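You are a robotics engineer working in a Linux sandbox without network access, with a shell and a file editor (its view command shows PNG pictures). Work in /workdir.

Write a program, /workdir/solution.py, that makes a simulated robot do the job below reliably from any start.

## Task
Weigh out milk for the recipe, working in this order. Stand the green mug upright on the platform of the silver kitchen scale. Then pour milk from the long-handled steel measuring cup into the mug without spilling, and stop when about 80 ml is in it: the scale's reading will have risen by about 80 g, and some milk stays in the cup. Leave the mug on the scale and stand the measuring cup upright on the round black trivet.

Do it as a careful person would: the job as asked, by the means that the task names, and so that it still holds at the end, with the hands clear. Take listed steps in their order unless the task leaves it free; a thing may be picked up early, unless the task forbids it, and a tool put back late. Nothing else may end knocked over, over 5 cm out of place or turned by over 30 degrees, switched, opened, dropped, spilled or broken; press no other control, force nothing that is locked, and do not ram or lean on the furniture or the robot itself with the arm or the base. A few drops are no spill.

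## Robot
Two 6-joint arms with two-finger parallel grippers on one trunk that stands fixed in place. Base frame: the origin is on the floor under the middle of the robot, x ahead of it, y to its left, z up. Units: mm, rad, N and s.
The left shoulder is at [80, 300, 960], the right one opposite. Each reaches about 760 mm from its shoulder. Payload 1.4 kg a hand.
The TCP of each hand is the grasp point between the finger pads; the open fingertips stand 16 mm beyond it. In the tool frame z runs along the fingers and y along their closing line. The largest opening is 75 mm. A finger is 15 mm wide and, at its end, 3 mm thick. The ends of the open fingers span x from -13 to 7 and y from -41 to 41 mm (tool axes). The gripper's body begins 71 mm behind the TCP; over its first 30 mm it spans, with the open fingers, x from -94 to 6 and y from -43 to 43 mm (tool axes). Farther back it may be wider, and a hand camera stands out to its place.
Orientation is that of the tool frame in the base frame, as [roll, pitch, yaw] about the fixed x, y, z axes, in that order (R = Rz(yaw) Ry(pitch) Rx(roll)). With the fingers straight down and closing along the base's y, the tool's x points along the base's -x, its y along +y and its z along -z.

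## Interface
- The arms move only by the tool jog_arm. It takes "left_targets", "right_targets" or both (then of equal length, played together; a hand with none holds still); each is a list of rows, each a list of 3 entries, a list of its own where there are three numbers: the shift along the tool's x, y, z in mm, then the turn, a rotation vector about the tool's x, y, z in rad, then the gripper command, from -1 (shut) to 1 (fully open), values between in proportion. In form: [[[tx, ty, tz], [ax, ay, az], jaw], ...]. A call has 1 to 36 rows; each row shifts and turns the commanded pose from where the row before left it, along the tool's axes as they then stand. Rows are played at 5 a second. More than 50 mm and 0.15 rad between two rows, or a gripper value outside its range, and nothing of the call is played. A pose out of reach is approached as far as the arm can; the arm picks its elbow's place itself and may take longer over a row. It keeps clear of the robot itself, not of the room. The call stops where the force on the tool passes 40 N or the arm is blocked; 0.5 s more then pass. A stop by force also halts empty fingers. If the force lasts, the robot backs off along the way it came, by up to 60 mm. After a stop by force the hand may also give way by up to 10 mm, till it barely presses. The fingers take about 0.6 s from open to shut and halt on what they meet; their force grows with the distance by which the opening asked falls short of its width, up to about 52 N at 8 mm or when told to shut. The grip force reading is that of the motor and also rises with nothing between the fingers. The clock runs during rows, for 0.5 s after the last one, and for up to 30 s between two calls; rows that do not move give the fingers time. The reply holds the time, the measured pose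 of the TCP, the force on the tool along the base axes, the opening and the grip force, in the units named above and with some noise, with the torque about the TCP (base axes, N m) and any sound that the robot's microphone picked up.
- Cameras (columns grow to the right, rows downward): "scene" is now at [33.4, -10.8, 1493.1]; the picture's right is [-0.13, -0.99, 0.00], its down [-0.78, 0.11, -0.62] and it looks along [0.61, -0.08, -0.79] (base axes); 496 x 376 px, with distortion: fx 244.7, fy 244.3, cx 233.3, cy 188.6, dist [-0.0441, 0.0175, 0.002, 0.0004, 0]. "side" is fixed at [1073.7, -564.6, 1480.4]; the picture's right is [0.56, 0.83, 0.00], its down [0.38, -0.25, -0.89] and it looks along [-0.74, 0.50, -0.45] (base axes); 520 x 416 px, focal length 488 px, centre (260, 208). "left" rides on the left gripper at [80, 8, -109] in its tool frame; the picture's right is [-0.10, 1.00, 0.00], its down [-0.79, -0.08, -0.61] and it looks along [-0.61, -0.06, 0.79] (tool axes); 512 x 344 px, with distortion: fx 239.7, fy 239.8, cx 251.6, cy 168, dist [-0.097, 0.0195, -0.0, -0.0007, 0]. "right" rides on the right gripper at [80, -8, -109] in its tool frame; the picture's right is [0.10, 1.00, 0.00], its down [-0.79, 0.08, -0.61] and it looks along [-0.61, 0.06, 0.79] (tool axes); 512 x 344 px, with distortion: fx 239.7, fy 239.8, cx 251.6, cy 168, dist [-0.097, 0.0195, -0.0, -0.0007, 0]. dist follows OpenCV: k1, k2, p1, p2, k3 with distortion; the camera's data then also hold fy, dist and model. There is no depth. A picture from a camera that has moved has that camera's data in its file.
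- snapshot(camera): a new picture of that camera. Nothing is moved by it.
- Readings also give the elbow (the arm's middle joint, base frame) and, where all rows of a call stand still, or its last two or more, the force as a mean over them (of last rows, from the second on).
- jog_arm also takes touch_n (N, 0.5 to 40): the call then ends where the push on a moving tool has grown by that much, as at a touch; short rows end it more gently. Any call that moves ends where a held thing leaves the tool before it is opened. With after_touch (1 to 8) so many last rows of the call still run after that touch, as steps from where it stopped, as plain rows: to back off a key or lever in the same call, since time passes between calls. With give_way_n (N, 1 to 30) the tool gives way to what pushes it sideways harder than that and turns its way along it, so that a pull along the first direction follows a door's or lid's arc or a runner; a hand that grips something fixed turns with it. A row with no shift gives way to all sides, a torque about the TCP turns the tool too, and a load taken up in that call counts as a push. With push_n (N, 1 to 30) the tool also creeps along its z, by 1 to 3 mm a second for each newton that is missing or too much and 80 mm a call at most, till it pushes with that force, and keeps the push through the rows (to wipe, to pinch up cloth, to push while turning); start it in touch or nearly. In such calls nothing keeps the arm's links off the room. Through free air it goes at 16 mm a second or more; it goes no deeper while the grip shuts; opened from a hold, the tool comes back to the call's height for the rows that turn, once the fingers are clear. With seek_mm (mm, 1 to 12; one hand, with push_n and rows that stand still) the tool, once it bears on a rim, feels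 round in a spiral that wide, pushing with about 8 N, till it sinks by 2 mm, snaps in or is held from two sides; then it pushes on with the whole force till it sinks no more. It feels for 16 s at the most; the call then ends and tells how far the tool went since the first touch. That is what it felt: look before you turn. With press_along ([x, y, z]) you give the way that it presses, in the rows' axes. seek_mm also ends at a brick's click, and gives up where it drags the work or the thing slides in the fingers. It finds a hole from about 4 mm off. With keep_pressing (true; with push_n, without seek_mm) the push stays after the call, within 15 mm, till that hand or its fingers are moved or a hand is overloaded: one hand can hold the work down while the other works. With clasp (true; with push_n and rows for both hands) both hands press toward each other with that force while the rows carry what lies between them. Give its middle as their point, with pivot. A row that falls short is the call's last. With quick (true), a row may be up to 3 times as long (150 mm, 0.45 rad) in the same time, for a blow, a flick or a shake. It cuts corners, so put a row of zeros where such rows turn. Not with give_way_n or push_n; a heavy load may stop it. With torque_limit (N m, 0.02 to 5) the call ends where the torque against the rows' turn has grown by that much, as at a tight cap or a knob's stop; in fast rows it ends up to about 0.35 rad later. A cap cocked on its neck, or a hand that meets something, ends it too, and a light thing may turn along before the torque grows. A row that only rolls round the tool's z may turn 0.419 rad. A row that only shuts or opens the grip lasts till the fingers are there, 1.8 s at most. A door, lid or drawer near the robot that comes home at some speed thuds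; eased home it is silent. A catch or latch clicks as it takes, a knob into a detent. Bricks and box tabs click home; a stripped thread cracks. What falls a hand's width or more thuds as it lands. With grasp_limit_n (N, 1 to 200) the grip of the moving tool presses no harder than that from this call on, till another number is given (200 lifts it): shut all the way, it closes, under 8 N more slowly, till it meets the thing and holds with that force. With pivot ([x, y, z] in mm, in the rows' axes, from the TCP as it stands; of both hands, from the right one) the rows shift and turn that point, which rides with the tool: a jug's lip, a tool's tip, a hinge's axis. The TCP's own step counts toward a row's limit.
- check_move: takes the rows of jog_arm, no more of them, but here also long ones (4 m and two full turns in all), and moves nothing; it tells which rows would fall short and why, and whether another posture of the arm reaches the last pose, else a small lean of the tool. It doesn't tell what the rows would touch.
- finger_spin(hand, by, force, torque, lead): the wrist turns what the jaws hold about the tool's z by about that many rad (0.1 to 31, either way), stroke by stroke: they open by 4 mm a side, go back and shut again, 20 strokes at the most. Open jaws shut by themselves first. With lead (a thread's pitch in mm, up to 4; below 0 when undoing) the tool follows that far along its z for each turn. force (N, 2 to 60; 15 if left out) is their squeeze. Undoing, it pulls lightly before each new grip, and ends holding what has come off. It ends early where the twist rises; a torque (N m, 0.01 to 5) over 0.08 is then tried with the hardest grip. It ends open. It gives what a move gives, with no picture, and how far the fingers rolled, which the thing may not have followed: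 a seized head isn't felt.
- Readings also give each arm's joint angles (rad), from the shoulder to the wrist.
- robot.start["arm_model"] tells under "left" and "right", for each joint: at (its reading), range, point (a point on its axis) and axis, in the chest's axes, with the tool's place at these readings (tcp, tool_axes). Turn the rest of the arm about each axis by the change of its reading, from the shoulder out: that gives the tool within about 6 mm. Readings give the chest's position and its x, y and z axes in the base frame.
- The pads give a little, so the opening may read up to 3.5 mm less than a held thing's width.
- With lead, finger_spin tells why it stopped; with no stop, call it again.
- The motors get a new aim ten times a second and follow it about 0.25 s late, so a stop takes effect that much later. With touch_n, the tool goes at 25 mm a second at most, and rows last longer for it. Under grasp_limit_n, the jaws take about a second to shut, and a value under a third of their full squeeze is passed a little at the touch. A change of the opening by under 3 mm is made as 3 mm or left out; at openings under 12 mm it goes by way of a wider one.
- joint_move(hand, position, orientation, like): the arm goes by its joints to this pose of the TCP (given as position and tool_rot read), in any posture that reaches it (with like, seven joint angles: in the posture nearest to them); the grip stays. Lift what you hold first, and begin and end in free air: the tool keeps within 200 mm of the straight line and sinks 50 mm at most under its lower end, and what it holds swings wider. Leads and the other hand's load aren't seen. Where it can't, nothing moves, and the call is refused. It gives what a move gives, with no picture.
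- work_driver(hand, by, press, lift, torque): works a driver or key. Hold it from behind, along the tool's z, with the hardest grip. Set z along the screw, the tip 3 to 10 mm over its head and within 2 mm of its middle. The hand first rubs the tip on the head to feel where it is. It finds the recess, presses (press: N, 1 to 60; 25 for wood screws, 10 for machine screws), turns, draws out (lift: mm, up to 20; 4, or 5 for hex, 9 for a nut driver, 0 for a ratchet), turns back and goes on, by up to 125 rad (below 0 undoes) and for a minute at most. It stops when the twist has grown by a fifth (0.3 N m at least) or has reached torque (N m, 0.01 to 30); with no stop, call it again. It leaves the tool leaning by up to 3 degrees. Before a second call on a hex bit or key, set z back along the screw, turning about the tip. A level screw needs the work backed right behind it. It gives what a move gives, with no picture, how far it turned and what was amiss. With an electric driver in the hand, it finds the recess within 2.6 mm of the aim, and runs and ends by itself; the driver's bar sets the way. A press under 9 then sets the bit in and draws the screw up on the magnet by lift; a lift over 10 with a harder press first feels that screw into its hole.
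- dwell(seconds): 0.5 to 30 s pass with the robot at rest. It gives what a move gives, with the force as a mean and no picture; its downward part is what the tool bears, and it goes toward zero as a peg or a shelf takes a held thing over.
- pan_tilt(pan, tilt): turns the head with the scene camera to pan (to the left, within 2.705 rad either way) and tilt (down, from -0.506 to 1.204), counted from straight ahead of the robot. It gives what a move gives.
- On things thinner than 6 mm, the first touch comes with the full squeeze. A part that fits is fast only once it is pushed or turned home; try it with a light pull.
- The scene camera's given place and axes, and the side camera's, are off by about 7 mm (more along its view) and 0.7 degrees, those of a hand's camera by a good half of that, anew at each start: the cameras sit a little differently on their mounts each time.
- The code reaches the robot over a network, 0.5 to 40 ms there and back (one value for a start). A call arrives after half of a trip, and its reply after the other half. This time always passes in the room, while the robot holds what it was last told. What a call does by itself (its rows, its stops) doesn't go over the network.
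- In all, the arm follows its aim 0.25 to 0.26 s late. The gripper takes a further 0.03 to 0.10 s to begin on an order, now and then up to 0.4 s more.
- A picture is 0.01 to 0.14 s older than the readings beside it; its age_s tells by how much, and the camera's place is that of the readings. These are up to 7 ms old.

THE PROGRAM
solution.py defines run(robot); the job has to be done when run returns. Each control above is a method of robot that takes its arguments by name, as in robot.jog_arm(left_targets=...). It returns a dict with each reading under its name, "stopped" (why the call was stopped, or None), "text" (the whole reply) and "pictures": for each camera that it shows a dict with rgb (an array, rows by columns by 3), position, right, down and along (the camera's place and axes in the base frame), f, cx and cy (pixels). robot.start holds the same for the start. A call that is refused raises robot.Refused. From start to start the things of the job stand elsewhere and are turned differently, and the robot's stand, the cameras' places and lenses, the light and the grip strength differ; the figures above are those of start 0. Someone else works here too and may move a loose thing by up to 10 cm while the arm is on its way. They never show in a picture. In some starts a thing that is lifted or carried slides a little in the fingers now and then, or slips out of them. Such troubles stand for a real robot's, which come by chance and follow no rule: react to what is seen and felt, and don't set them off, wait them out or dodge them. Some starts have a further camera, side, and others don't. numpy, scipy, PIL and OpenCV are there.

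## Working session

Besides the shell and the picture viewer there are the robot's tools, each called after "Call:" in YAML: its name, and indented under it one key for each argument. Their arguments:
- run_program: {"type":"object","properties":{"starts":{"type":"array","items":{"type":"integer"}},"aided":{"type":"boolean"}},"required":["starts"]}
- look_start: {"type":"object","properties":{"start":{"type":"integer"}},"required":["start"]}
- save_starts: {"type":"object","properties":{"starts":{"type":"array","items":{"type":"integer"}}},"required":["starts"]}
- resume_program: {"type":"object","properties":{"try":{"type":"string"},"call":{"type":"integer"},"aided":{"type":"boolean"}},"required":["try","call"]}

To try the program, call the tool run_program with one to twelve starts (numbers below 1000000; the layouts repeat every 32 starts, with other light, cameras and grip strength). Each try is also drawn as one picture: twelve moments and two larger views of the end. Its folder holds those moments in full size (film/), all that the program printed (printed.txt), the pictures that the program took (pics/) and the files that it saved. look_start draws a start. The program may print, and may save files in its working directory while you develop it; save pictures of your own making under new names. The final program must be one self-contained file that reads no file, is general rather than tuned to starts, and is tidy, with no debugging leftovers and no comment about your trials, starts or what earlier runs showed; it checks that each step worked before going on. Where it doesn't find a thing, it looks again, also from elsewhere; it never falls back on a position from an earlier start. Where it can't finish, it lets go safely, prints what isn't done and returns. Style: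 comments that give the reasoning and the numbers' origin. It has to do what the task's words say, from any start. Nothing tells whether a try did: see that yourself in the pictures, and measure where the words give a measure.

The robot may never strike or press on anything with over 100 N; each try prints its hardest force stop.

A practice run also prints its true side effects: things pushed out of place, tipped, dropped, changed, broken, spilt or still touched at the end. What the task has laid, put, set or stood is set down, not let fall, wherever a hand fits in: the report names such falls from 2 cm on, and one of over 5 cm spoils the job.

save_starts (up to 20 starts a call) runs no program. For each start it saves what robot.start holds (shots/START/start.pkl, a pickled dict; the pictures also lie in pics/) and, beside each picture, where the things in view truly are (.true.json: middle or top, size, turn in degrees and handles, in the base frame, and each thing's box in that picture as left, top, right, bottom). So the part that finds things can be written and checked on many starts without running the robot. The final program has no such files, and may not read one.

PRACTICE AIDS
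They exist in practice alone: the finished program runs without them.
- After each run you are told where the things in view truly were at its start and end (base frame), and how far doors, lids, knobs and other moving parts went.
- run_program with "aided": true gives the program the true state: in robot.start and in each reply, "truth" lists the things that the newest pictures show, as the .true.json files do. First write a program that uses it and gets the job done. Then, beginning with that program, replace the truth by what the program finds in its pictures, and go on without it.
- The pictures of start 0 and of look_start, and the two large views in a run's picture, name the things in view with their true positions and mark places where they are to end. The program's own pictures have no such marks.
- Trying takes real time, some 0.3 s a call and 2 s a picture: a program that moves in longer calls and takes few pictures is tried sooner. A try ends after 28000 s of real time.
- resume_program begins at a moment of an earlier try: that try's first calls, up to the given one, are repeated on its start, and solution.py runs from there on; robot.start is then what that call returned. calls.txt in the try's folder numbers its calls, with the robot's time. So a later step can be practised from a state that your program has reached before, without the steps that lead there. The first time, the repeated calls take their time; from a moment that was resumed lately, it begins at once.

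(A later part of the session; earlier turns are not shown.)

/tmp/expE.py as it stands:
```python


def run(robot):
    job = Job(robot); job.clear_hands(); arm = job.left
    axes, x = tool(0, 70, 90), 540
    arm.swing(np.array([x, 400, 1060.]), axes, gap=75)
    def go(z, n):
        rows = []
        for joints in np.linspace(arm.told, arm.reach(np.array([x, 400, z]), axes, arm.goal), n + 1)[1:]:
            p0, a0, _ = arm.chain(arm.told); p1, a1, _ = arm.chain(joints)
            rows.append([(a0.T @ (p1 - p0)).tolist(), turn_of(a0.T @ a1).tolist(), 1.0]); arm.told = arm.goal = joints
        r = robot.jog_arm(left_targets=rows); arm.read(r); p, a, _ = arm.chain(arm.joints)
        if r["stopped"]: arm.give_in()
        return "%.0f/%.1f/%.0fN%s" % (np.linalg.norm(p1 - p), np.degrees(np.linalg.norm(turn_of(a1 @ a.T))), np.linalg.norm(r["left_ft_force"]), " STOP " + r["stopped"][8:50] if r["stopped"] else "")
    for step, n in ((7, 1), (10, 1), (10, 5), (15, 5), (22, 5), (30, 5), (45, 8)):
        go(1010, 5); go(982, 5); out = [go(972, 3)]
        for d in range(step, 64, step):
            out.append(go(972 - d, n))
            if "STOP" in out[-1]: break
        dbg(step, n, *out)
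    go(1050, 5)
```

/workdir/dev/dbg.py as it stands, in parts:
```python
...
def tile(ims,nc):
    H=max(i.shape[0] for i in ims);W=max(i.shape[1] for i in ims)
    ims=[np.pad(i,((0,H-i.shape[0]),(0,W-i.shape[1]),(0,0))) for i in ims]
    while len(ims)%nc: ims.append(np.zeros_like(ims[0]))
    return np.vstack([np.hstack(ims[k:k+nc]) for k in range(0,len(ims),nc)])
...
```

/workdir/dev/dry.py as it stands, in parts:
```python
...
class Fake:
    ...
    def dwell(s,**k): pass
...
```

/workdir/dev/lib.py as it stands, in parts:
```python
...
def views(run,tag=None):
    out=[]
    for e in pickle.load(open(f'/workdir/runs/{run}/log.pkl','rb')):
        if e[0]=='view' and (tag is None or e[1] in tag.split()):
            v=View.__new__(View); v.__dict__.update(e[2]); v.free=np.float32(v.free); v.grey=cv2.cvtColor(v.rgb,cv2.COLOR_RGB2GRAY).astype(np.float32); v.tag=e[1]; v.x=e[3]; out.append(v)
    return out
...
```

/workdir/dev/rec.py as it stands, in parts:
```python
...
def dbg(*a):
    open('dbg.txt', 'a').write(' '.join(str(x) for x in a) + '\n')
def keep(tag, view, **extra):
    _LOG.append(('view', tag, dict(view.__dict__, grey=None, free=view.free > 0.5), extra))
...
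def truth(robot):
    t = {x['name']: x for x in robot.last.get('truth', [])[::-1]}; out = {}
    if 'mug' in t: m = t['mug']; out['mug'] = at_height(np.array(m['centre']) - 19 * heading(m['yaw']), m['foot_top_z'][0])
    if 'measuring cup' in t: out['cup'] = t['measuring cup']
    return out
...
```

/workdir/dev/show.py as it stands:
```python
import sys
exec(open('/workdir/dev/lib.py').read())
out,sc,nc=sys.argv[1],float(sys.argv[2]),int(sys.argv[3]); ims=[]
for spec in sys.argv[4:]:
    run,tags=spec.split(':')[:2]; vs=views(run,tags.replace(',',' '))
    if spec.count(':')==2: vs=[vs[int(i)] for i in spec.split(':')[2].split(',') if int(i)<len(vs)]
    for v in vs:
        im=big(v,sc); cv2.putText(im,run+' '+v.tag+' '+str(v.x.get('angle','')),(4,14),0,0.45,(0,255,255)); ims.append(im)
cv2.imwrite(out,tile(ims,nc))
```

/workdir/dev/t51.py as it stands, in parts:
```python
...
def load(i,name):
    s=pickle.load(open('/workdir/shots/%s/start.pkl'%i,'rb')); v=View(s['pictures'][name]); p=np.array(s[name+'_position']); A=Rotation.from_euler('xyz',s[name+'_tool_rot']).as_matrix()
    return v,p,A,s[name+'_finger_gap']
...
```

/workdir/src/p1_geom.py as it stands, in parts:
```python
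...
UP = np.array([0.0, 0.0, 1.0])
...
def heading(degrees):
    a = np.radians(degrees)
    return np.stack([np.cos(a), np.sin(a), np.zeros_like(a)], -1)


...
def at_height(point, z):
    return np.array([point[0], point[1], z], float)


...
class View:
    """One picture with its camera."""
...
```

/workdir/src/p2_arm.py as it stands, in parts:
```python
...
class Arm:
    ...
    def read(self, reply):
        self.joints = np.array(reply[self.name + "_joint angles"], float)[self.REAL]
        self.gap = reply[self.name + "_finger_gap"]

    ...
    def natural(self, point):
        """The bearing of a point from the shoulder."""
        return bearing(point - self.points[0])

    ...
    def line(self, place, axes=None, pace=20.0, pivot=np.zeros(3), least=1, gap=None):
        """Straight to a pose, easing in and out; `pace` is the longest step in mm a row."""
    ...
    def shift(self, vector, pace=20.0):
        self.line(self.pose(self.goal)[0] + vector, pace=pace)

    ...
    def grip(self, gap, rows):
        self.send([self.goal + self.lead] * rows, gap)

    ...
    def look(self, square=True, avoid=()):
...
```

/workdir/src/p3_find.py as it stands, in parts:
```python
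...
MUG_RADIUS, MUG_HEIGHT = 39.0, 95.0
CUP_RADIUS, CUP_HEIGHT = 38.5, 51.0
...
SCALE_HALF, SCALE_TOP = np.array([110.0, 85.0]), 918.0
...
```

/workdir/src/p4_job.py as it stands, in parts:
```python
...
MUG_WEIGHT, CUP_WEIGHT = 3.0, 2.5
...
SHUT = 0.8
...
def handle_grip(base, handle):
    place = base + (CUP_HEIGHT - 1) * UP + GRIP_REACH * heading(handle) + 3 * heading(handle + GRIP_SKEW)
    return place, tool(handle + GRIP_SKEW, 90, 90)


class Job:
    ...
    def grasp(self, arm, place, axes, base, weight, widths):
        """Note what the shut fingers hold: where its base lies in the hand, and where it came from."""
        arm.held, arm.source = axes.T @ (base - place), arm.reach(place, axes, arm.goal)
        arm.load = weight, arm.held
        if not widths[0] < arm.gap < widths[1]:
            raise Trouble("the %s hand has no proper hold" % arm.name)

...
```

View /workdir/runs/028_start1/film.png

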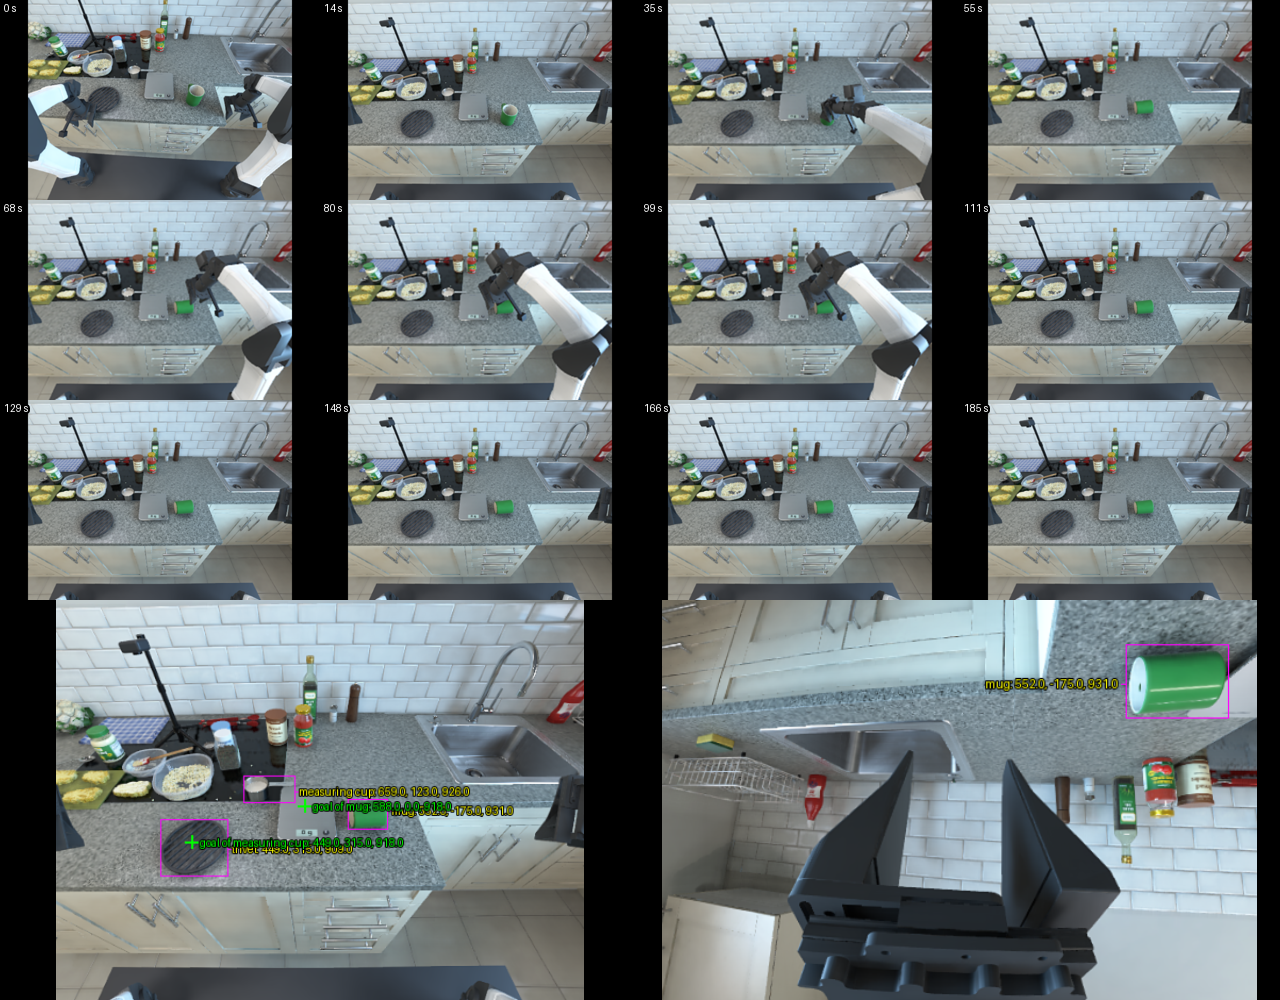

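```bash
cd /workdir && python3 dev/show.py dev/a.png 1.3 2 028_start1:held 028_start1:mug:3 028_start1:scene:1 028_start1:mug:2; python3 - <<'E'
import pickle
L=[e for e in pickle.load(open('/workdir/runs/028_start1/log.pkl','rb')) if e[0]=='call']
for i in range(17,24):
    e=L[i]; print(i+1,e[1],len(e[2].get('right_targets',[])), {k:e[3].get(k) for k in ('clock','right_position','right_finger_gap','stopped')}); 
    for t in e[3].get('truth',[]):
        if t['name']=='mug': print('   ',{k:t[k] for k in t if k in('centre','tilt','yaw','foot_top_z')}); break
print(L[21][3]['text'][:1500])
E
```

```text
18 jog_arm 8 {'clock': 35.2, 'right_position': [449.2, -163.4, 975.2], 'right_finger_gap': 48.3, 'stopped': None}
    {'centre': [483.0, -186.0, 947.0], 'yaw': 17.0, 'tilt': 0, 'foot_top_z': [900.0, 995.0]}
19 jog_arm 5 {'clock': 37.2, 'right_position': [450.7, -163.9, 974.3], 'right_finger_gap': 8.8, 'stopped': None}
    {'centre': [485.0, -184.0, 948.0], 'yaw': 20.0, 'tilt': 1, 'foot_top_z': [900.0, 996.0]}
20 jog_arm 7 {'clock': 39.1, 'right_position': [449.9, -163.6, 1016.2], 'right_finger_gap': 8.7, 'stopped': None}
    {'centre': [483.0, -183.0, 987.0], 'yaw': 20.0, 'tilt': 2, 'foot_top_z': [938.0, 1037.0]}
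21 snapshot 0 {'clock': None, 'right_position': None, 'right_finger_gap': None, 'stopped': None}
    {'centre': [483.0, -183.0, 987.0], 'yaw': 20.0, 'tilt': 2, 'foot_top_z': [938.0, 1037.0]}
22 jog_arm 23 {'clock': 43.0, 'right_position': [526.2, -60.3, 1031.1], 'right_finger_gap': 0.0, 'stopped': 'stopped in row 13 (right hand): the held thing left the tool; the commanded pose is now the measured one'}
    {'centre': [552.0, -175.0, 931.0], 'yaw': 6.0, 'tilt': 89, 'foot_top_z': [869.0, 992.0]}
23 jog_arm 0 {'clock': 43.7, 'right_position': [526.2, -60.3, 1031.0], 'right_finger_gap': 0.0, 'stopped': None}
    {'centre': [552.0, -175.0, 931.0], 'yaw': 6.0, 'tilt': 89, 'foot_top_z': [869.0, 992.0]}
24 jog_arm 4 {'clock': 45.4, 'right_position': [517.7, -63.8, 1010.9], 'right_finger_gap': 42.0, 'stopped': None}
    {'centre': [552.0, -175.0, 931.0], 'yaw': 6.0, 'tilt': 89, 'foot_top_z': [869.0, 992.0]}
clock: 43.0
left_position: [280.8, 421.2, 1148.5]
left_tool_rot: [3.142, 0.691, -2.876]
left_ft_force: [0.4, -0.2, 0.6]
left_wrist_torque: [0.02, -0.01, 0.0]
left_finger_gap: 75.0
left_grip_force: 0.1
left_joint angles: [-0.595, -0.325, 0.0, 1.485, 1.316, 1.363, -0.258]
left_elbow: [7.0, 264.0, 1209.9]
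right_position: [526.2, -60.3, 1031.1]
right_tool_rot: [-3.114, 0.904, -2.494]
right_ft_force: [-0.6, -0.7, -0.2]
right_wrist_torque: [-0.01, 0.02, 0.03]
right_finger_gap: 0.0
right_grip_force: 41.0
right_joint angles: [0.445, 0.356, 0.0, 1.426, 0.463, 1.442, -0.126]
right_elbow: [161.0, -252.0, 1206.9]
right joints allow a turn about the tool's z of: [2.094, -1.92]
chest position: [0.0, -0.0, 959.9]
chest axes: [[1.0, 0.0, 0.0], [0.0, 1.0, 0.0], [0.0, 0.0, 1.0]]
head pan, tilt: [0.0, 0.799]
stopped in row 13 (right hand): the held thing left the tool; the commanded pose is now the measured one
```

```bash
cd /workdir && cat > dev/t50.py <<'E'
import pickle,glob,sys,numpy as np
for d in sorted(glob.glob('/workdir/runs/0[12]*')):
    try: L=[e for e in pickle.load(open(d+'/log.pkl','rb')) if e[0]=='call']
    except Exception as x: continue
    gaps={'left':75,'right':75}; prev=None
    for i,e in enumerate(L):
        r=e[3]
        if r.get('stopped') and 'left the tool' in r['stopped']:
            def mug(r):
                for t in r.get('truth',[]):
                    if t['name']=='mug': return t['centre'],t['tilt'],t['foot_top_z']
            nxt=[x[3] for x in L[i+1:i+12] if x[1]=='snapshot'][:1]
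            h='left' if 'left hand' in r['stopped'] else 'right'
            print(d.split('/')[-1],i+1,r['clock'],r['stopped'][:32],len(e[2].get(h+'_targets',[])),r[h+'_position'],'before',mug(L[i-1][3]),'after',mug(nxt[0]) if nxt else mug(r))
E
python3 dev/t50.py; ls runs | sed 's/_.*//' | uniq -c | tr '\n' ' '; grep -l "slipped" runs/*/printed.txt
```

```text
010_start0 24 41.6 stopped in row 16 (right hand):  29 [519.5, -121.0, 1046.3] before None after None
013_start3 18 35.3 stopped in row 7 (right hand): t 7 [612.6, -276.0, 1037.1] before ([602.0, -228.0, 948.0], 1, [899.0, 996.0]) after ([613.0, -258.0, 948.0], 0, [900.0, 995.0])
019_start2 16 28.7 stopped in row 7 (right hand): t 7 [558.9, -259.8, 1044.6] before ([535.0, -305.0, 948.0], 0, [900.0, 995.0]) after ([548.0, -291.0, 947.0], 0, [900.0, 995.0])
019_start5 18 31.8 stopped in row 10 (right hand):  22 [538.4, -251.5, 1034.0] before ([487.0, -275.0, 987.0], 1, [938.0, 1036.0]) after ([513.0, -260.0, 947.0], 0, [900.0, 995.0])
021_start30 53 89.1 stopped in row 6 (left hand): th 7 [527.2, -58.3, 1049.8] before ([549.0, -2.0, 948.0], 1, [900.0, 996.0]) after ([546.0, -46.0, 947.0], 0, [900.0, 995.0])
022_start10 121 252.9 stopped in row 8 (left hand): th 12 [682.1, -16.3, 992.5] before ([647.0, -110.0, 965.0], 0, [918.0, 1013.0]) after ([647.0, -110.0, 965.0], 0, [918.0, 1013.0])
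022_start17 31 63.6 stopped in row 15 (right hand):  33 [496.5, -242.6, 1041.8] before ([419.0, -293.0, 989.0], 2, [940.0, 1038.0]) after ([481.0, -262.0, 947.0], 0, [900.0, 995.0])
027_start6 22 41.1 stopped in row 7 (right hand): t 7 [479.3, -335.2, 1034.2] before ([478.0, -282.0, 948.0], 1, [899.0, 997.0]) after ([477.0, -312.0, 947.0], 0, [900.0, 995.0])
028_start1 22 43.0 stopped in row 13 (right hand):  23 [526.2, -60.3, 1031.1] before ([483.0, -183.0, 987.0], 2, [938.0, 1037.0]) after ([552.0, -175.0, 931.0], 89, [869.0, 992.0])
028_start21 20 34.9 stopped in row 7 (right hand): t 7 [504.8, -394.0, 1051.8] before ([507.0, -340.0, 948.0], 1, [900.0, 996.0]) after ([507.0, -358.0, 947.0], 0, [900.0, 995.0])
028_start21 46 76.6 stopped in row 14 (right hand):  36 [530.5, -307.0, 1053.9] before ([507.0, -358.0, 988.0], 1, [939.0, 1037.0]) after ([521.0, -317.0, 947.0], 0, [900.0, 995.0])
      1 003       3 004       1 005       6 006       1 007       1 008       1 009       1 010       1 011       2 012       2 013       2 014       1 015       1 016       1 017       4 018       6 019       1 020       6 021      12 022       1 023       1 024       1 025       1 026      12 027      10 028 
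```

```bash
cd /workdir && cat > dev/t51.py <<'E'
import pickle,glob,sys,numpy as np
for d in sorted(glob.glob('/workdir/runs/%s*'%sys.argv[1])):
    log=pickle.load(open(d+'/log.pkl','rb')); n=0; at=None; L=[e for e in log if e[0]=='call']
    for e in log:
        if e[0]=='call': n+=1
        elif e[1]=='at' and at is None: at=n
    if at is None: continue
    s=d.split('/')[-1]+' '
    for i in range(at-1,at+4):
        r=L[i][3]
        for t in r.get('truth',[]):
            if t['name']=='measuring cup': s+=' | %d %s t%d y%d %s'%(i+1,np.int32(t['centre']),t['tilt'],t['yaw'],r.get('left_finger_gap','')); break
    rd=[l.split()[1] for l in open(d+'/dbg.txt') if l.startswith('read')]; tp=[l.split()[1] for l in open(d+'/dbg.txt') if l.startswith('tip')]
    first=next((tp[k-1] for k in range(1,len(tp)) if int(rd[k+1])>int(rd[0])+1),None)
    print(s,'first',first,'last',tp[-1:] )
E
python3 dev/t51.py 028; python3 dev/t51.py 027; grep -A12 "^at cup" runs/028_start21/dbg.txt | head -12;  grep -A5 "^at cup" runs/028_start29/dbg.txt | head -12
```

```text
028_start0  | 58 [659  73 926] t0 y-90  | 59 [657  75 933] t8 y-91 2.2 | 60 [661  72 961] t1 y-91 2.2 | 61 [ 607   96 1096] t0 y-90 2.2 | 62 [ 525 -127 1098] t2 y-125 2.2 first 34.0 last ['54.5']
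028_start10  | 57 [708  21 926] t0 y-90  | 58 [708  23 933] t8 y-92 2.2 | 59 [712  18 961] t0 y-93 2.2 | 60 [ 656   48 1091] t0 y-92 2.2 | 61 [ 573 -180 1102] t1 y-128 2.2 first 31.0 last ['52.5']
028_start2  | 67 [659  22 926] t0 y-90  | 68 [658  24 932] t8 y-92 2.2 | 69 [662  20 961] t1 y-92 2.2 | 70 [ 608   49 1093] t1 y-92 2.2 | 71 [ 527 -168 1099] t1 y-127 2.2 first 31.0 last ['52.0']
028_start20  | 72 [659  73 926] t0 y-90  | 73 [658  77 936] t7 y-90 2.2 | 74 [660  73 954] t0 y-90 2.2 | 75 [ 609   97 1089] t0 y-90 2.2 | 76 [ 532 -123 1092] t0 y-124 2.2 first 31.0 last ['51.7']
028_start21  | 118 [659  73 926] t0 y-90  | 119 [659  76 933] t8 y-92 2.4 | 120 [660  71 958] t1 y-93 2.4 | 121 [ 603   97 1090] t1 y-92 2.4 | 122 [ 534 -133 1095] t0 y-124 2.4 first 31.0 last ['52.2']
028_start29  | 59 [659  73 926] t0 y-90  | 60 [659  76 934] t8 y-92 2.0 | 61 [662  73 962] t0 y-92 2.0 | 62 [ 606  100 1097] t0 y-92 2.0 | 63 [ 528 -126 1098] t1 y-127 2.0 first 37.0 last ['61.2']
028_start31  | 53 [659  72 926] t0 y-90  | 54 [657  75 933] t8 y-91 2.2 | 55 [662  72 961] t0 y-91 2.2 | 56 [ 601   97 1098] t1 y-89 2.1 | 57 [ 524 -129 1100] t2 y-123 2.1 first 34.0 last ['57.2']
028_start42  | 65 [708  22 926] t0 y-90  | 66 [708  26 935] t7 y-90 2.1 | 67 [710  21 958] t0 y-90 2.1 | 68 [ 649   53 1090] t1 y-84 2.1 | 69 [ 566 -173 1100] t2 y-122 2.1 first 37.0 last ['53.8']
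028_start5  | 54 [659  23 926] t0 y-90  | 55 [657  25 933] t8 y-91 2.3 | 56 [660  22 959] t0 y-89 2.3 | 57 [ 599   54 1093] t0 y-82 2.3 | 58 [ 516 -166 1097] t1 y-118 2.3 first 31.0 last ['50.5']
027_start10  | 54 [709  23 926] t0 y-90  | 55 [736   0 931] t3 y-42 0.0 | 56 [738 -10 926] t0 y-49 25.6 | 57 [733 -11 926] t0 y-52 25.9 | 58 [733 -11 926] t0 y-52 25.9 first None last []
027_start15  | 54 [709  23 926] t0 y-90  | 55 [710  21 935] t2 y-89 2.1 | 56 [ 657   49 1094] t0 y-89 2.1 | 57 [ 577 -183 1105] t1 y-125 2.1 | 58 [ 577 -183 1105] t1 y-125  first 37.0 last ['58.5']
027_start19  | 55 [709  73 926] t0 y-90  | 56 [712  71 936] t3 y-88 2.2 | 57 [ 655   97 1094] t0 y-88 2.2 | 58 [ 585 -127 1101] t1 y-120 2.2 | 59 [ 585 -127 1101] t1 y-120  first 37.0 last ['60.0']
027_start21  | 57 [660  72 926] t0 y-89  | 58 [661  70 934] t1 y-88 2.2 | 59 [ 607   93 1085] t0 y-88 2.2 | 60 [ 517 -151 1090] t1 y-123 2.2 | 61 [ 517 -151 1090] t1 y-123  first 31.0 last ['52.2']
027_start22  | 49 [659  73 926] t0 y-90  | 50 [661  72 932] t3 y-90 2.2 | 51 [ 608   98 1095] t1 y-90 2.2 | 52 [ 533 -130 1098] t1 y-118 1.6 | 53 [ 533 -130 1098] t1 y-118  first 28.0 last ['50.0']
027_start23  | 70 [659  23 926] t0 y-90  | 71 [660  24 934] t2 y-89 2.0 | 72 [ 608   52 1090] t1 y-89 2.0 | 73 [ 521 -175 1098] t1 y-127 2.0 | 74 [ 521 -175 1098] t1 y-127  first 34.0 last ['54.8']
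027_start24  | 55 [709  23 926] t0 y-90  | 56 [709  23 934] t2 y-89 2.2 | 57 [ 659   46 1095] t1 y-89 2.2 | 58 [ 576 -174 1099] t2 y-124 2.2 | 59 [ 576 -174 1099] t2 y-124  first 34.0 last ['58.0']
027_start25  | 61 [659  73 926] t0 y-90  | 62 [659  69 934] t2 y-89 2.0 | 63 [ 605   93 1094] t1 y-90 2.0 | 64 [ 526 -127 1098] t1 y-124 2.0 | 65 [ 526 -127 1098] t1 y-124  first 31.0 last ['53.0']
027_start26  | 61 [659  23 926] t0 y-90  | 62 [659  23 934] t2 y-91 2.1 | 63 [ 611   49 1094] t1 y-91 2.1 | 64 [ 523 -174 1095] t1 y-130 2.1 | 65 [ 523 -174 1095] t1 y-130  first 31.0 last ['50.5']
027_start27  | 67 [659  73 926] t0 y-90  | 68 [660  74 935] t2 y-89 2.1 | 69 [ 608   98 1099] t1 y-89 2.1 | 70 [ 530 -129 1099] t1 y-125 2.1 | 71 [ 530 -129 1099] t1 y-125  first 37.0 last ['62.5']
027_start28  | 53 [659  73 926] t0 y-90  | 54 [659  73 934] t3 y-88 2.0 | 55 [ 606   97 1096] t1 y-89 2.0 | 56 [ 540 -117 1100] t0 y-121 2.0 | 57 [ 540 -117 1100] t0 y-121  first 40.0 last ['55.8']
027_start6  | 79 [709  23 926] t0 y-90  | 80 [713  27 934] t2 y-86 2.2 | 81 [ 660   49 1094] t1 y-87 2.2 | 82 [ 581 -180 1101] t1 y-122 2.2 | 83 [ 581 -180 1101] t1 y-122  first 37.0 last ['51.5']
at cup [-1.2 -1.2 -2.6]
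at cup [-0.5  0.7  0.5]
at cup [-0.7 -0.2 -1.3]
shut 2.4 [-0.3  0.4  0.1]
lift 2.4 [-1.1  1.  -1.5]
 sq l [ 0.4  0.3 -0.6] 0.25 102
 sq r [-0.1  0.   0.3] 0.12 215
watch r [-7.2  2.6  1.3] 0.83
spot [ 4.3 -9.  -1.8] 0.86 TRUE tilt 10 mid/lat/h [-0.2 -5.6 50.8]
 sq r [ 0.  -0.1  1.3] 0.17 79
watch r [-11.1  14.1  -2.2] 0.75
 sq r [-0.1  0.   0.3] 0.23 69
at cup [-0.2 -0.5  0. ]
at cup [-0.8  0.1  0.9]
at cup [-0.2  0.2 -1.1]
shut 2.0 [-0.3  0.3  1.7]
lift 2.0 [1.5 2.  5.5]
 sq l [ 0.4  0.1 -0.8] 0.37 102
 sq r [-0.  -0.1  0. ] 0.12 248
watch r [ 1.7 -0.4  3.1] 0.87
```

```bash
cd /workdir && cat dev/t47.py; python3 dev/t47.py 028
```

```text
exec(open('/workdir/dev/lib.py').read())
import sys,os
ims=[]
for d in sorted(sum((glob.glob('/workdir/runs/%s*'%r) for r in sys.argv[1:]),[])):
    run=os.path.basename(d); v=timeline(run,'scene')[-1]
    c=v.job['scale']; im=rectify(v,c,[0,-1,0],[-1,0,0],(-170,130),(-220,130),0.9)[:,:,::-1].copy(); cv2.putText(im,run,(4,14),0,0.45,(0,255,255)); ims.append(im)
cv2.imwrite('/workdir/dev/a.png',tile(ims,6))
```

View /workdir/dev/a.png

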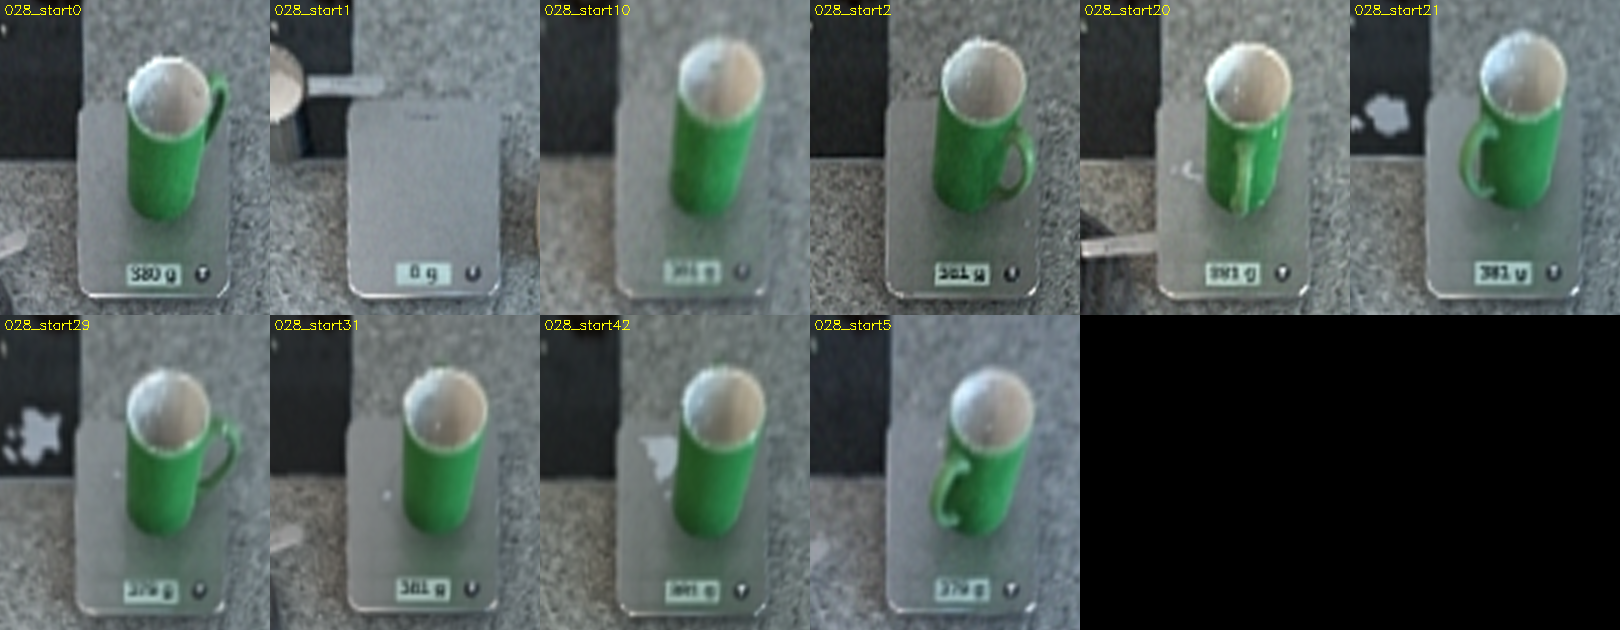

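```bash
cd /workdir && cat dev/mkres.py; cat src/expE.py; sed -n 50,66p runs/028_start29/calls.txt; ls shots/29/pics 2>/dev/null | head; ls runs/028_start29/pics | head -30 | tr '\n' ' '
```

```text
# usage: mkres.py run call exp.py  -> solution.py that resumes with the job's state
import sys,pickle,subprocess,re
run,call,exp=sys.argv[1],int(sys.argv[2]),sys.argv[3]
L=[e for e in pickle.load(open(f'/workdir/runs/{run}/log.pkl','rb')) if e[0]=='call']
s0=pickle.load(open('/workdir/shots/0/start.pkl','rb')); s0={k:s0[k] for k in ('arm_model','chest position')}
print('call',call,L[call-1][1],L[call-1][3].get('clock'))
src=''.join(open('/workdir/src/'+f).read() for f in ('p1_geom.py','p2_arm.py','p3_find.py','p3b_read.py','p4_job.py'))
src+=open(exp).read()+'\n\ndef run(robot):\n    main(resumed(robot, %r, %r), robot)\n'%(L[call-1][4],pickle.dumps(s0))
open('/workdir/solution.py','w').write(src+open('/workdir/dev/rec.py').read())
def main(job, robot):
    arm = job.left
    place, axes = arm.pose(arm.goal)
    arm.load = CUP_WEIGHT, arm.held if arm.held is not None else axes.T @ (job.cup + 12 * UP - place)
    def jm(tag, place, axes):
        goal = arm.reach(place, axes, arm.goal); lead = arm.FRICTION * np.sign(goal - arm.joints) * (np.abs(goal - arm.joints) > 0.004); arm.goal = goal
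        arm.told = arm.goal + arm.bend(arm.goal) + lead
        p, A, _ = arm.chain(arm.told); t = robot.last['clock']
        try:
            r = robot.joint_move(hand='left', position=p.tolist(), orientation=Rotation.from_matrix(A).as_euler('xyz').tolist(), like=np.insert(arm.told, 2, 0).tolist())
            arm.read(r); a = arm.pose()[0] - place; t = r['clock'] - t; arm.read(robot.dwell(seconds=0.5)); dbg(tag, '%.2f' % t, a, arm.pose()[0] - place, np.degrees(arm.joints - arm.goal))
        except robot.Refused as e: dbg(tag, 'refused', e)
    for d in (3, 10, 30, 100):
        place = place + d * UP - 0.3 * d * heading(arm.natural(place)); jm('up %d' % d, place, axes)
    for d in (1, 3, 6, -10):
        axes = turn(axes[:, 2] * np.radians(d)) @ axes; jm('roll %d' % d, place, axes)
    for d in (30, 100):
        place = place + [0, -d, 0]; jm('side %d' % d, place, axes)
    dbg(robot.last['text'][-300:])
    arm.look(False); robot.snapshot(camera='scene')
50 85.2 s jog_arm
51 88.3 s jog_arm
52 89.0 s jog_arm
53 91.2 s jog_arm
54 91.9 s jog_arm
55 92.6 s jog_arm
56 93.3 s jog_arm
57 94.0 s jog_arm
58 94.8 s jog_arm
59 94.8 s snapshot
60 96.3 s jog_arm
61 99.4 s jog_arm
62 104.7 s jog_arm
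63 111.7 s jog_arm
64 111.7 s snapshot
65 115.1 s jog_arm
66 115.1 s snapshot
000_left.json
000_left.png
000_left.true.json
000_right.json
000_right.png
000_right.true.json
000_scene.json
000_scene.png
000_scene.true.json
000_side.json
000_left.json 000_left.png 000_right.json 000_right.png 000_scene.json 000_scene.png 000_side.json 000_side.png 007_scene.json 007_scene.png 010_right.json 010_right.png 012_right.json 012_right.png 015_right.json 015_right.png 017_right.json 017_right.png 023_right.json 023_right.png 026_right.json 026_right.png 040_scene.json 040_scene.png 043_right.json 043_right.png 045_right.json 045_right.png 046_right.json 046_right.png 
```

```bash
cd /workdir && cat > src/expF.py <<'E'
def main(job, robot):
    arm = job.left
    def shots(tag):
        dbg(tag, truth(robot).get('cup', {}).get('centre'), truth(robot).get('cup', {}).get('tilt'), arm.gap)
        keep('x', arm.look(False), angle=tag); keep('x', View(robot.snapshot(camera='scene')['pictures']['scene']), angle=tag)
    place, axes = handle_grip(job.cup, job.cup_handle)
    shots('before')
    arm.grip(0, rows=3)
    shots('clamped')
    robot.dwell(seconds=2.0)
    shots('dwelt')
    job.grasp(arm, place, axes, job.cup, CUP_WEIGHT, (SHUT, 6))
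    arm.line(place + 25 * UP, axes, pace=5)
    robot.dwell(seconds=1.0)
    shots('lift1')
    arm.line(at_height(place, SCALE_TOP + MUG_HEIGHT + CUP_HEIGHT + 50) - 60 * heading(arm.natural(place)), pace=10)
    shots('lift2')
E
python3 dev/mkres.py 028_start29 59 src/expF.py
```

```text
call 59 snapshot None
```

Call:
resume_program:
  try: "028_start29"
  call: 59
  aided: true

```text
start 29: the program ran to its end; ended at 109 s after 15 calls; force stops 0; side effects: cup is still touched; picture: runs/029_start29/film.png
truly, at the start (base frame, mm): mug middle [537.0, -343.0, 947.0], turned -126.0 degrees; kitchen scale pan top [588.0, -50.0, 918.0], turned -90.0 degrees; measuring cup middle [659.0, 73.0, 926.0], turned -90.0 degrees; trivet top [428.0, 254.0, 918.0], turned -165.0 degrees; trivet middle [428.0, 254.0, 909.0], turned -165.0 degrees; crumb tub middle [722.0, 375.0, 926.0], turned -73.0 degrees
truly, at the end (base frame, mm): mug middle [582.0, -77.0, 965.0], turned -88.0 degrees; kitchen scale pan top [588.0, -50.0, 918.0], turned -90.0 degrees; measuring cup middle [606.0, 98.0, 1095.0], turned -92.0 degrees; trivet top [428.0, 254.0, 918.0], turned -165.0 degrees; kitchen scale tare button middle [484.0, -105.0, 919.0], slid to -0.0 (shut 0.0, open 2.0); kitchen scale middle [570.0, -50.0, 909.0], turned -90.0 degrees; top right drawer unit drawer middle [559.0, -200.0, 781.0], slid to 0.0 (shut 0.0, open 475.0); herb jar lid middle [834.0, 243.0, 1028.0], turned 11.0 degrees; trivet middle [428.0, 254.0, 909.0], turned -165.0 degrees; herb jar middle [834.0, 243.0, 967.0], turned 11.0 degrees; second right drawer unit drawer middle [559.0, -200.0, 637.0], slid to 0.0 (shut 0.0, open 475.0); lid middle [970.0, -40.0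, 1054.0], turned -80.0 degrees; crumb tub middle [722.0, 375.0, 926.0], turned -73.0 degrees; topping canister lid middle [927.0, 279.0, 1011.0], turned -70.0 degrees; breadcrumb canister lid middle [1000.0, 70.0, 1019.0], turned -100.0 degrees; jar of pasta sauce middle [970.0, -40.0, 979.0], turned -80.0 degrees
truly, parts that move: kitchen scale tare button slides from 0 (shut) to 2 (open) mm: -0 at the start, -0 to -0 on the way, -0 at the end; top right drawer unit drawer slides from 0 (shut) to 475 (open) mm: 0 at the start, 0 to 0 on the way, 0 at the end; second right drawer unit drawer slides from 0 (shut) to 475 (open) mm: 0 at the start, 0 to 0 on the way, 0 at the end
```

```bash
cd /workdir && cat runs/029_start29/dbg.txt; python3 dev/show.py dev/a.png 1.0 4 029_start29:x
```

```text
before [659.0, 73.0, 926.0] 0 24.0
clamped [658.0, 76.0, 934.0] 8 2.0
dwelt [658.0, 76.0, 934.0] 8 2.0
lift1 [662.0, 73.0, 963.0] 1 2.0
lift2 [606.0, 98.0, 1095.0] 0 2.0
```

View /workdir/dev/a.png

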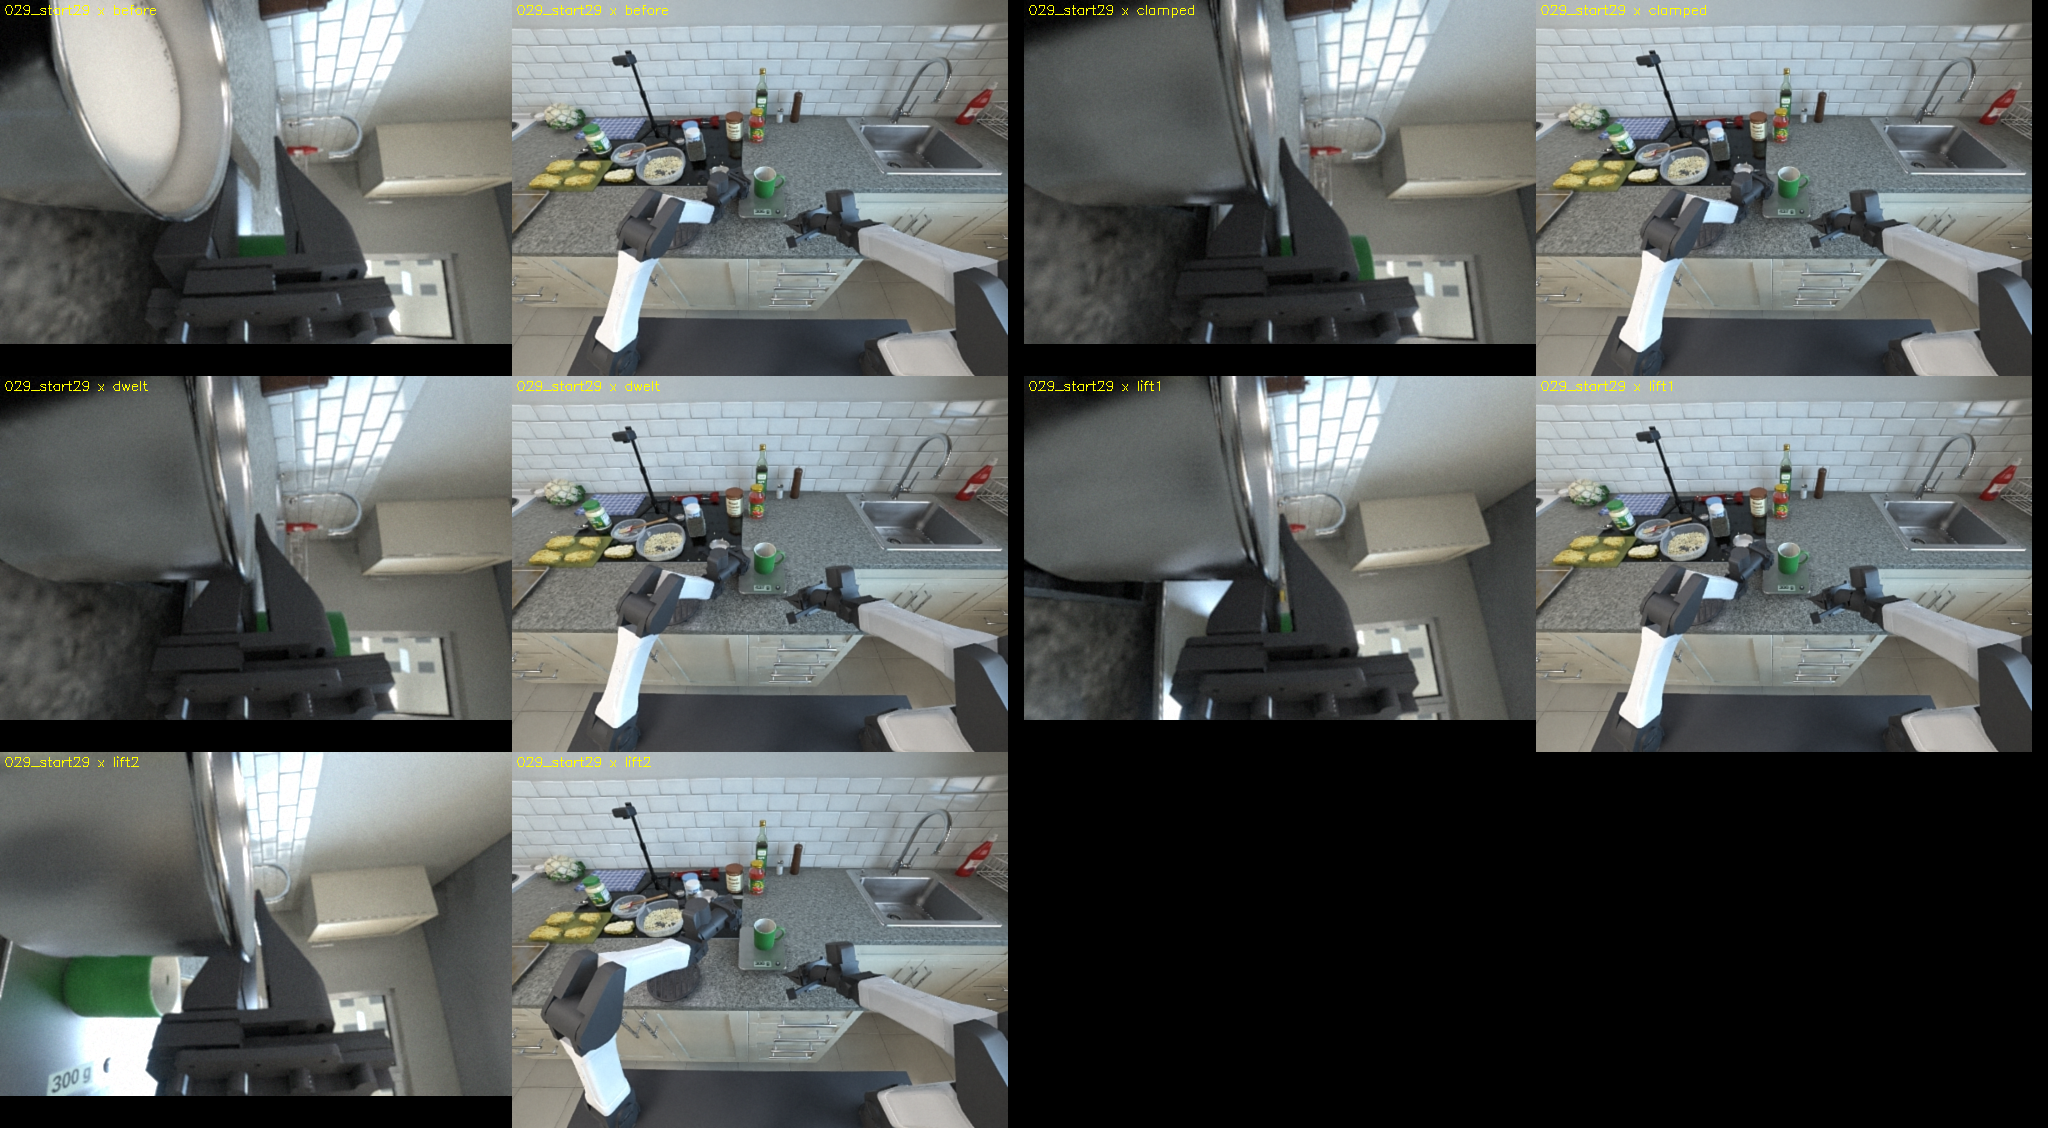

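```bash
cd /workdir && ls runs/028_start29/film; python3 - <<'E'
exec(open('/workdir/dev/lib.py').read())
v=views('029_start29','x')[-1]
ims=[cv2.resize(v.rgb[130:230,190:290,::-1],None,fx=3,fy=3,interpolation=cv2.INTER_CUBIC)]
for r in ('028_start29','028_start21'):
  for f in sorted(glob.glob('/workdir/runs/%s/film/*.png'%r))[3:12]:
    im=cv2.imread(f)
    if im.shape[:2]!=(376,496): continue
    im=cv2.resize(im[130:230,190:290],None,fx=3,fy=3,interpolation=cv2.INTER_CUBIC); cv2.putText(im,f.split('/')[-1],(4,14),0,0.45,(0,255,255)); ims.append(im)
cv2.imwrite('/workdir/dev/a.png',tile(ims,5))
E
```

```text
00_0s.png
01_16s.png
02_39s.png
03_57s.png
04_74s.png
05_91s.png
06_112s.png
07_134s.png
08_165s.png
09_202s.png
10_238s.png
11_264s.png
```

View /workdir/dev/a.png

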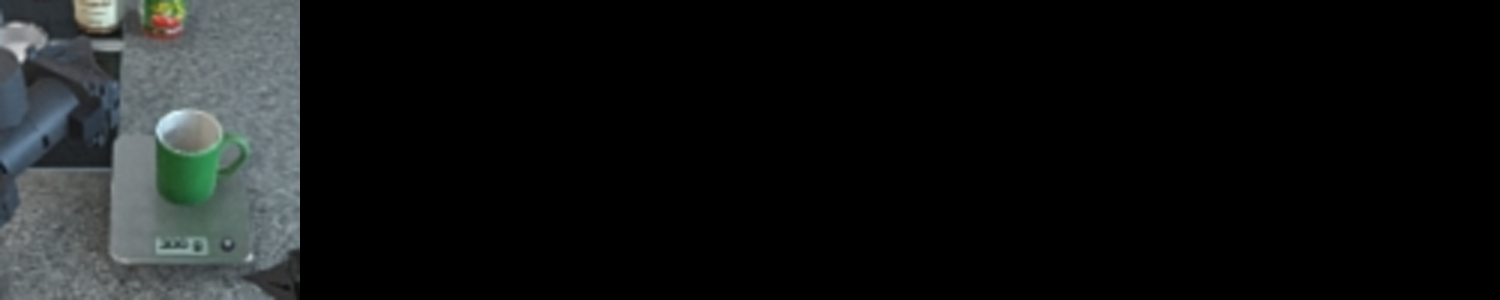

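```bash
cd /workdir && cat > src/expF.py <<'E'
def main(job, robot):
    arm = job.left
    place, axes = handle_grip(job.cup, job.cup_handle)
    arm.grip(0, rows=5)
    robot.dwell(seconds=3.0)
    job.grasp(arm, place, axes, job.cup, CUP_WEIGHT, (SHUT, 6))
    arm.line(place + 25 * UP, axes, pace=2)
    robot.dwell(seconds=1.0)
    arm.line(at_height(place, SCALE_TOP + MUG_HEIGHT + CUP_HEIGHT + 50) - 60 * heading(arm.natural(place)), pace=10)
    arm.shift([-150, 200, 0], pace=10)
    keep('x', View(robot.snapshot(camera='scene')['pictures']['scene']))
E
python3 dev/mkres.py 028_start29 59 src/expF.py
cat > dev/t52.py <<'E'
exec(open('/workdir/dev/lib.py').read())
import sys
ims=[]
for r in sys.argv[1:]:
  vs=[v for v in views(r,'x')]
  fs=[(r,v.rgb[:,:,::-1]) for v in vs] or [(f.split('/')[-1],cv2.resize(cv2.imread(f),(496,376))) for f in sorted(glob.glob('/workdir/runs/%s/film/*.png'%r))[5:10]]
  for n,im in fs:
    im=cv2.resize(im[130:230,180:280],None,fx=3,fy=3,interpolation=cv2.INTER_CUBIC); cv2.putText(im,n,(4,14),0,0.45,(0,255,255)); ims.append(im)
cv2.imwrite('/workdir/dev/a.png',tile(ims,5))
E
```

```text
call 59 snapshot None
```

Call:
resume_program:
  try: "028_start29"
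  call: 59
  aided: true

```text
start 29: the program ran to its end; ended at 123 s after 8 calls; force stops 0; side effects: cup is still touched; something was spilt; picture: runs/030_start29/film.png
truly, at the start (base frame, mm): mug middle [537.0, -343.0, 947.0], turned -126.0 degrees; kitchen scale pan top [588.0, -50.0, 918.0], turned -90.0 degrees; measuring cup middle [659.0, 73.0, 926.0], turned -90.0 degrees; trivet top [428.0, 254.0, 918.0], turned -165.0 degrees; trivet middle [428.0, 254.0, 909.0], turned -165.0 degrees; crumb tub middle [722.0, 375.0, 926.0], turned -73.0 degrees
truly, at the end (base frame, mm): mug middle [582.0, -77.0, 965.0], turned -88.0 degrees; kitchen scale pan top [588.0, -50.0, 918.0], turned -90.0 degrees; measuring cup middle [449.0, 300.0, 1100.0], turned -88.0 degrees; trivet top [428.0, 254.0, 918.0], turned -165.0 degrees; kitchen scale tare button middle [484.0, -105.0, 919.0], slid to -0.0 (shut 0.0, open 2.0); kitchen scale middle [570.0, -50.0, 909.0], turned -90.0 degrees; trivet middle [428.0, 254.0, 909.0], turned -165.0 degrees; top right drawer unit drawer middle [559.0, -200.0, 781.0], slid to 0.0 (shut 0.0, open 475.0); crumb tub middle [722.0, 375.0, 926.0], turned -73.0 degrees; second right drawer unit drawer middle [559.0, -200.0, 637.0], slid to 0.0 (shut 0.0, open 475.0); herb jar lid middle [834.0, 243.0, 1028.0], turned 11.0 degrees; herb jar middle [834.0, 243.0, 967.0], turned 11.0 degrees; mayonnaise-coated cauliflower slice middle [685.0, 561.0, 908.0], turned -84.0 degrees
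truly, parts that move: kitchen scale tare button slides from 0 (shut) to 2 (open) mm: -0 at the start, -0 to -0 on the way, -0 at the end; top right drawer unit drawer slides from 0 (shut) to 475 (open) mm: 0 at the start, 0 to 0 on the way, 0 at the end; second right drawer unit drawer slides from 0 (shut) to 475 (open) mm: 0 at the start, 0 to 0 on the way, 0 at the end
```

```bash
cd /workdir && python3 dev/t52.py 028_start29 028_start21 030_start29
```

```text
(no output)
```

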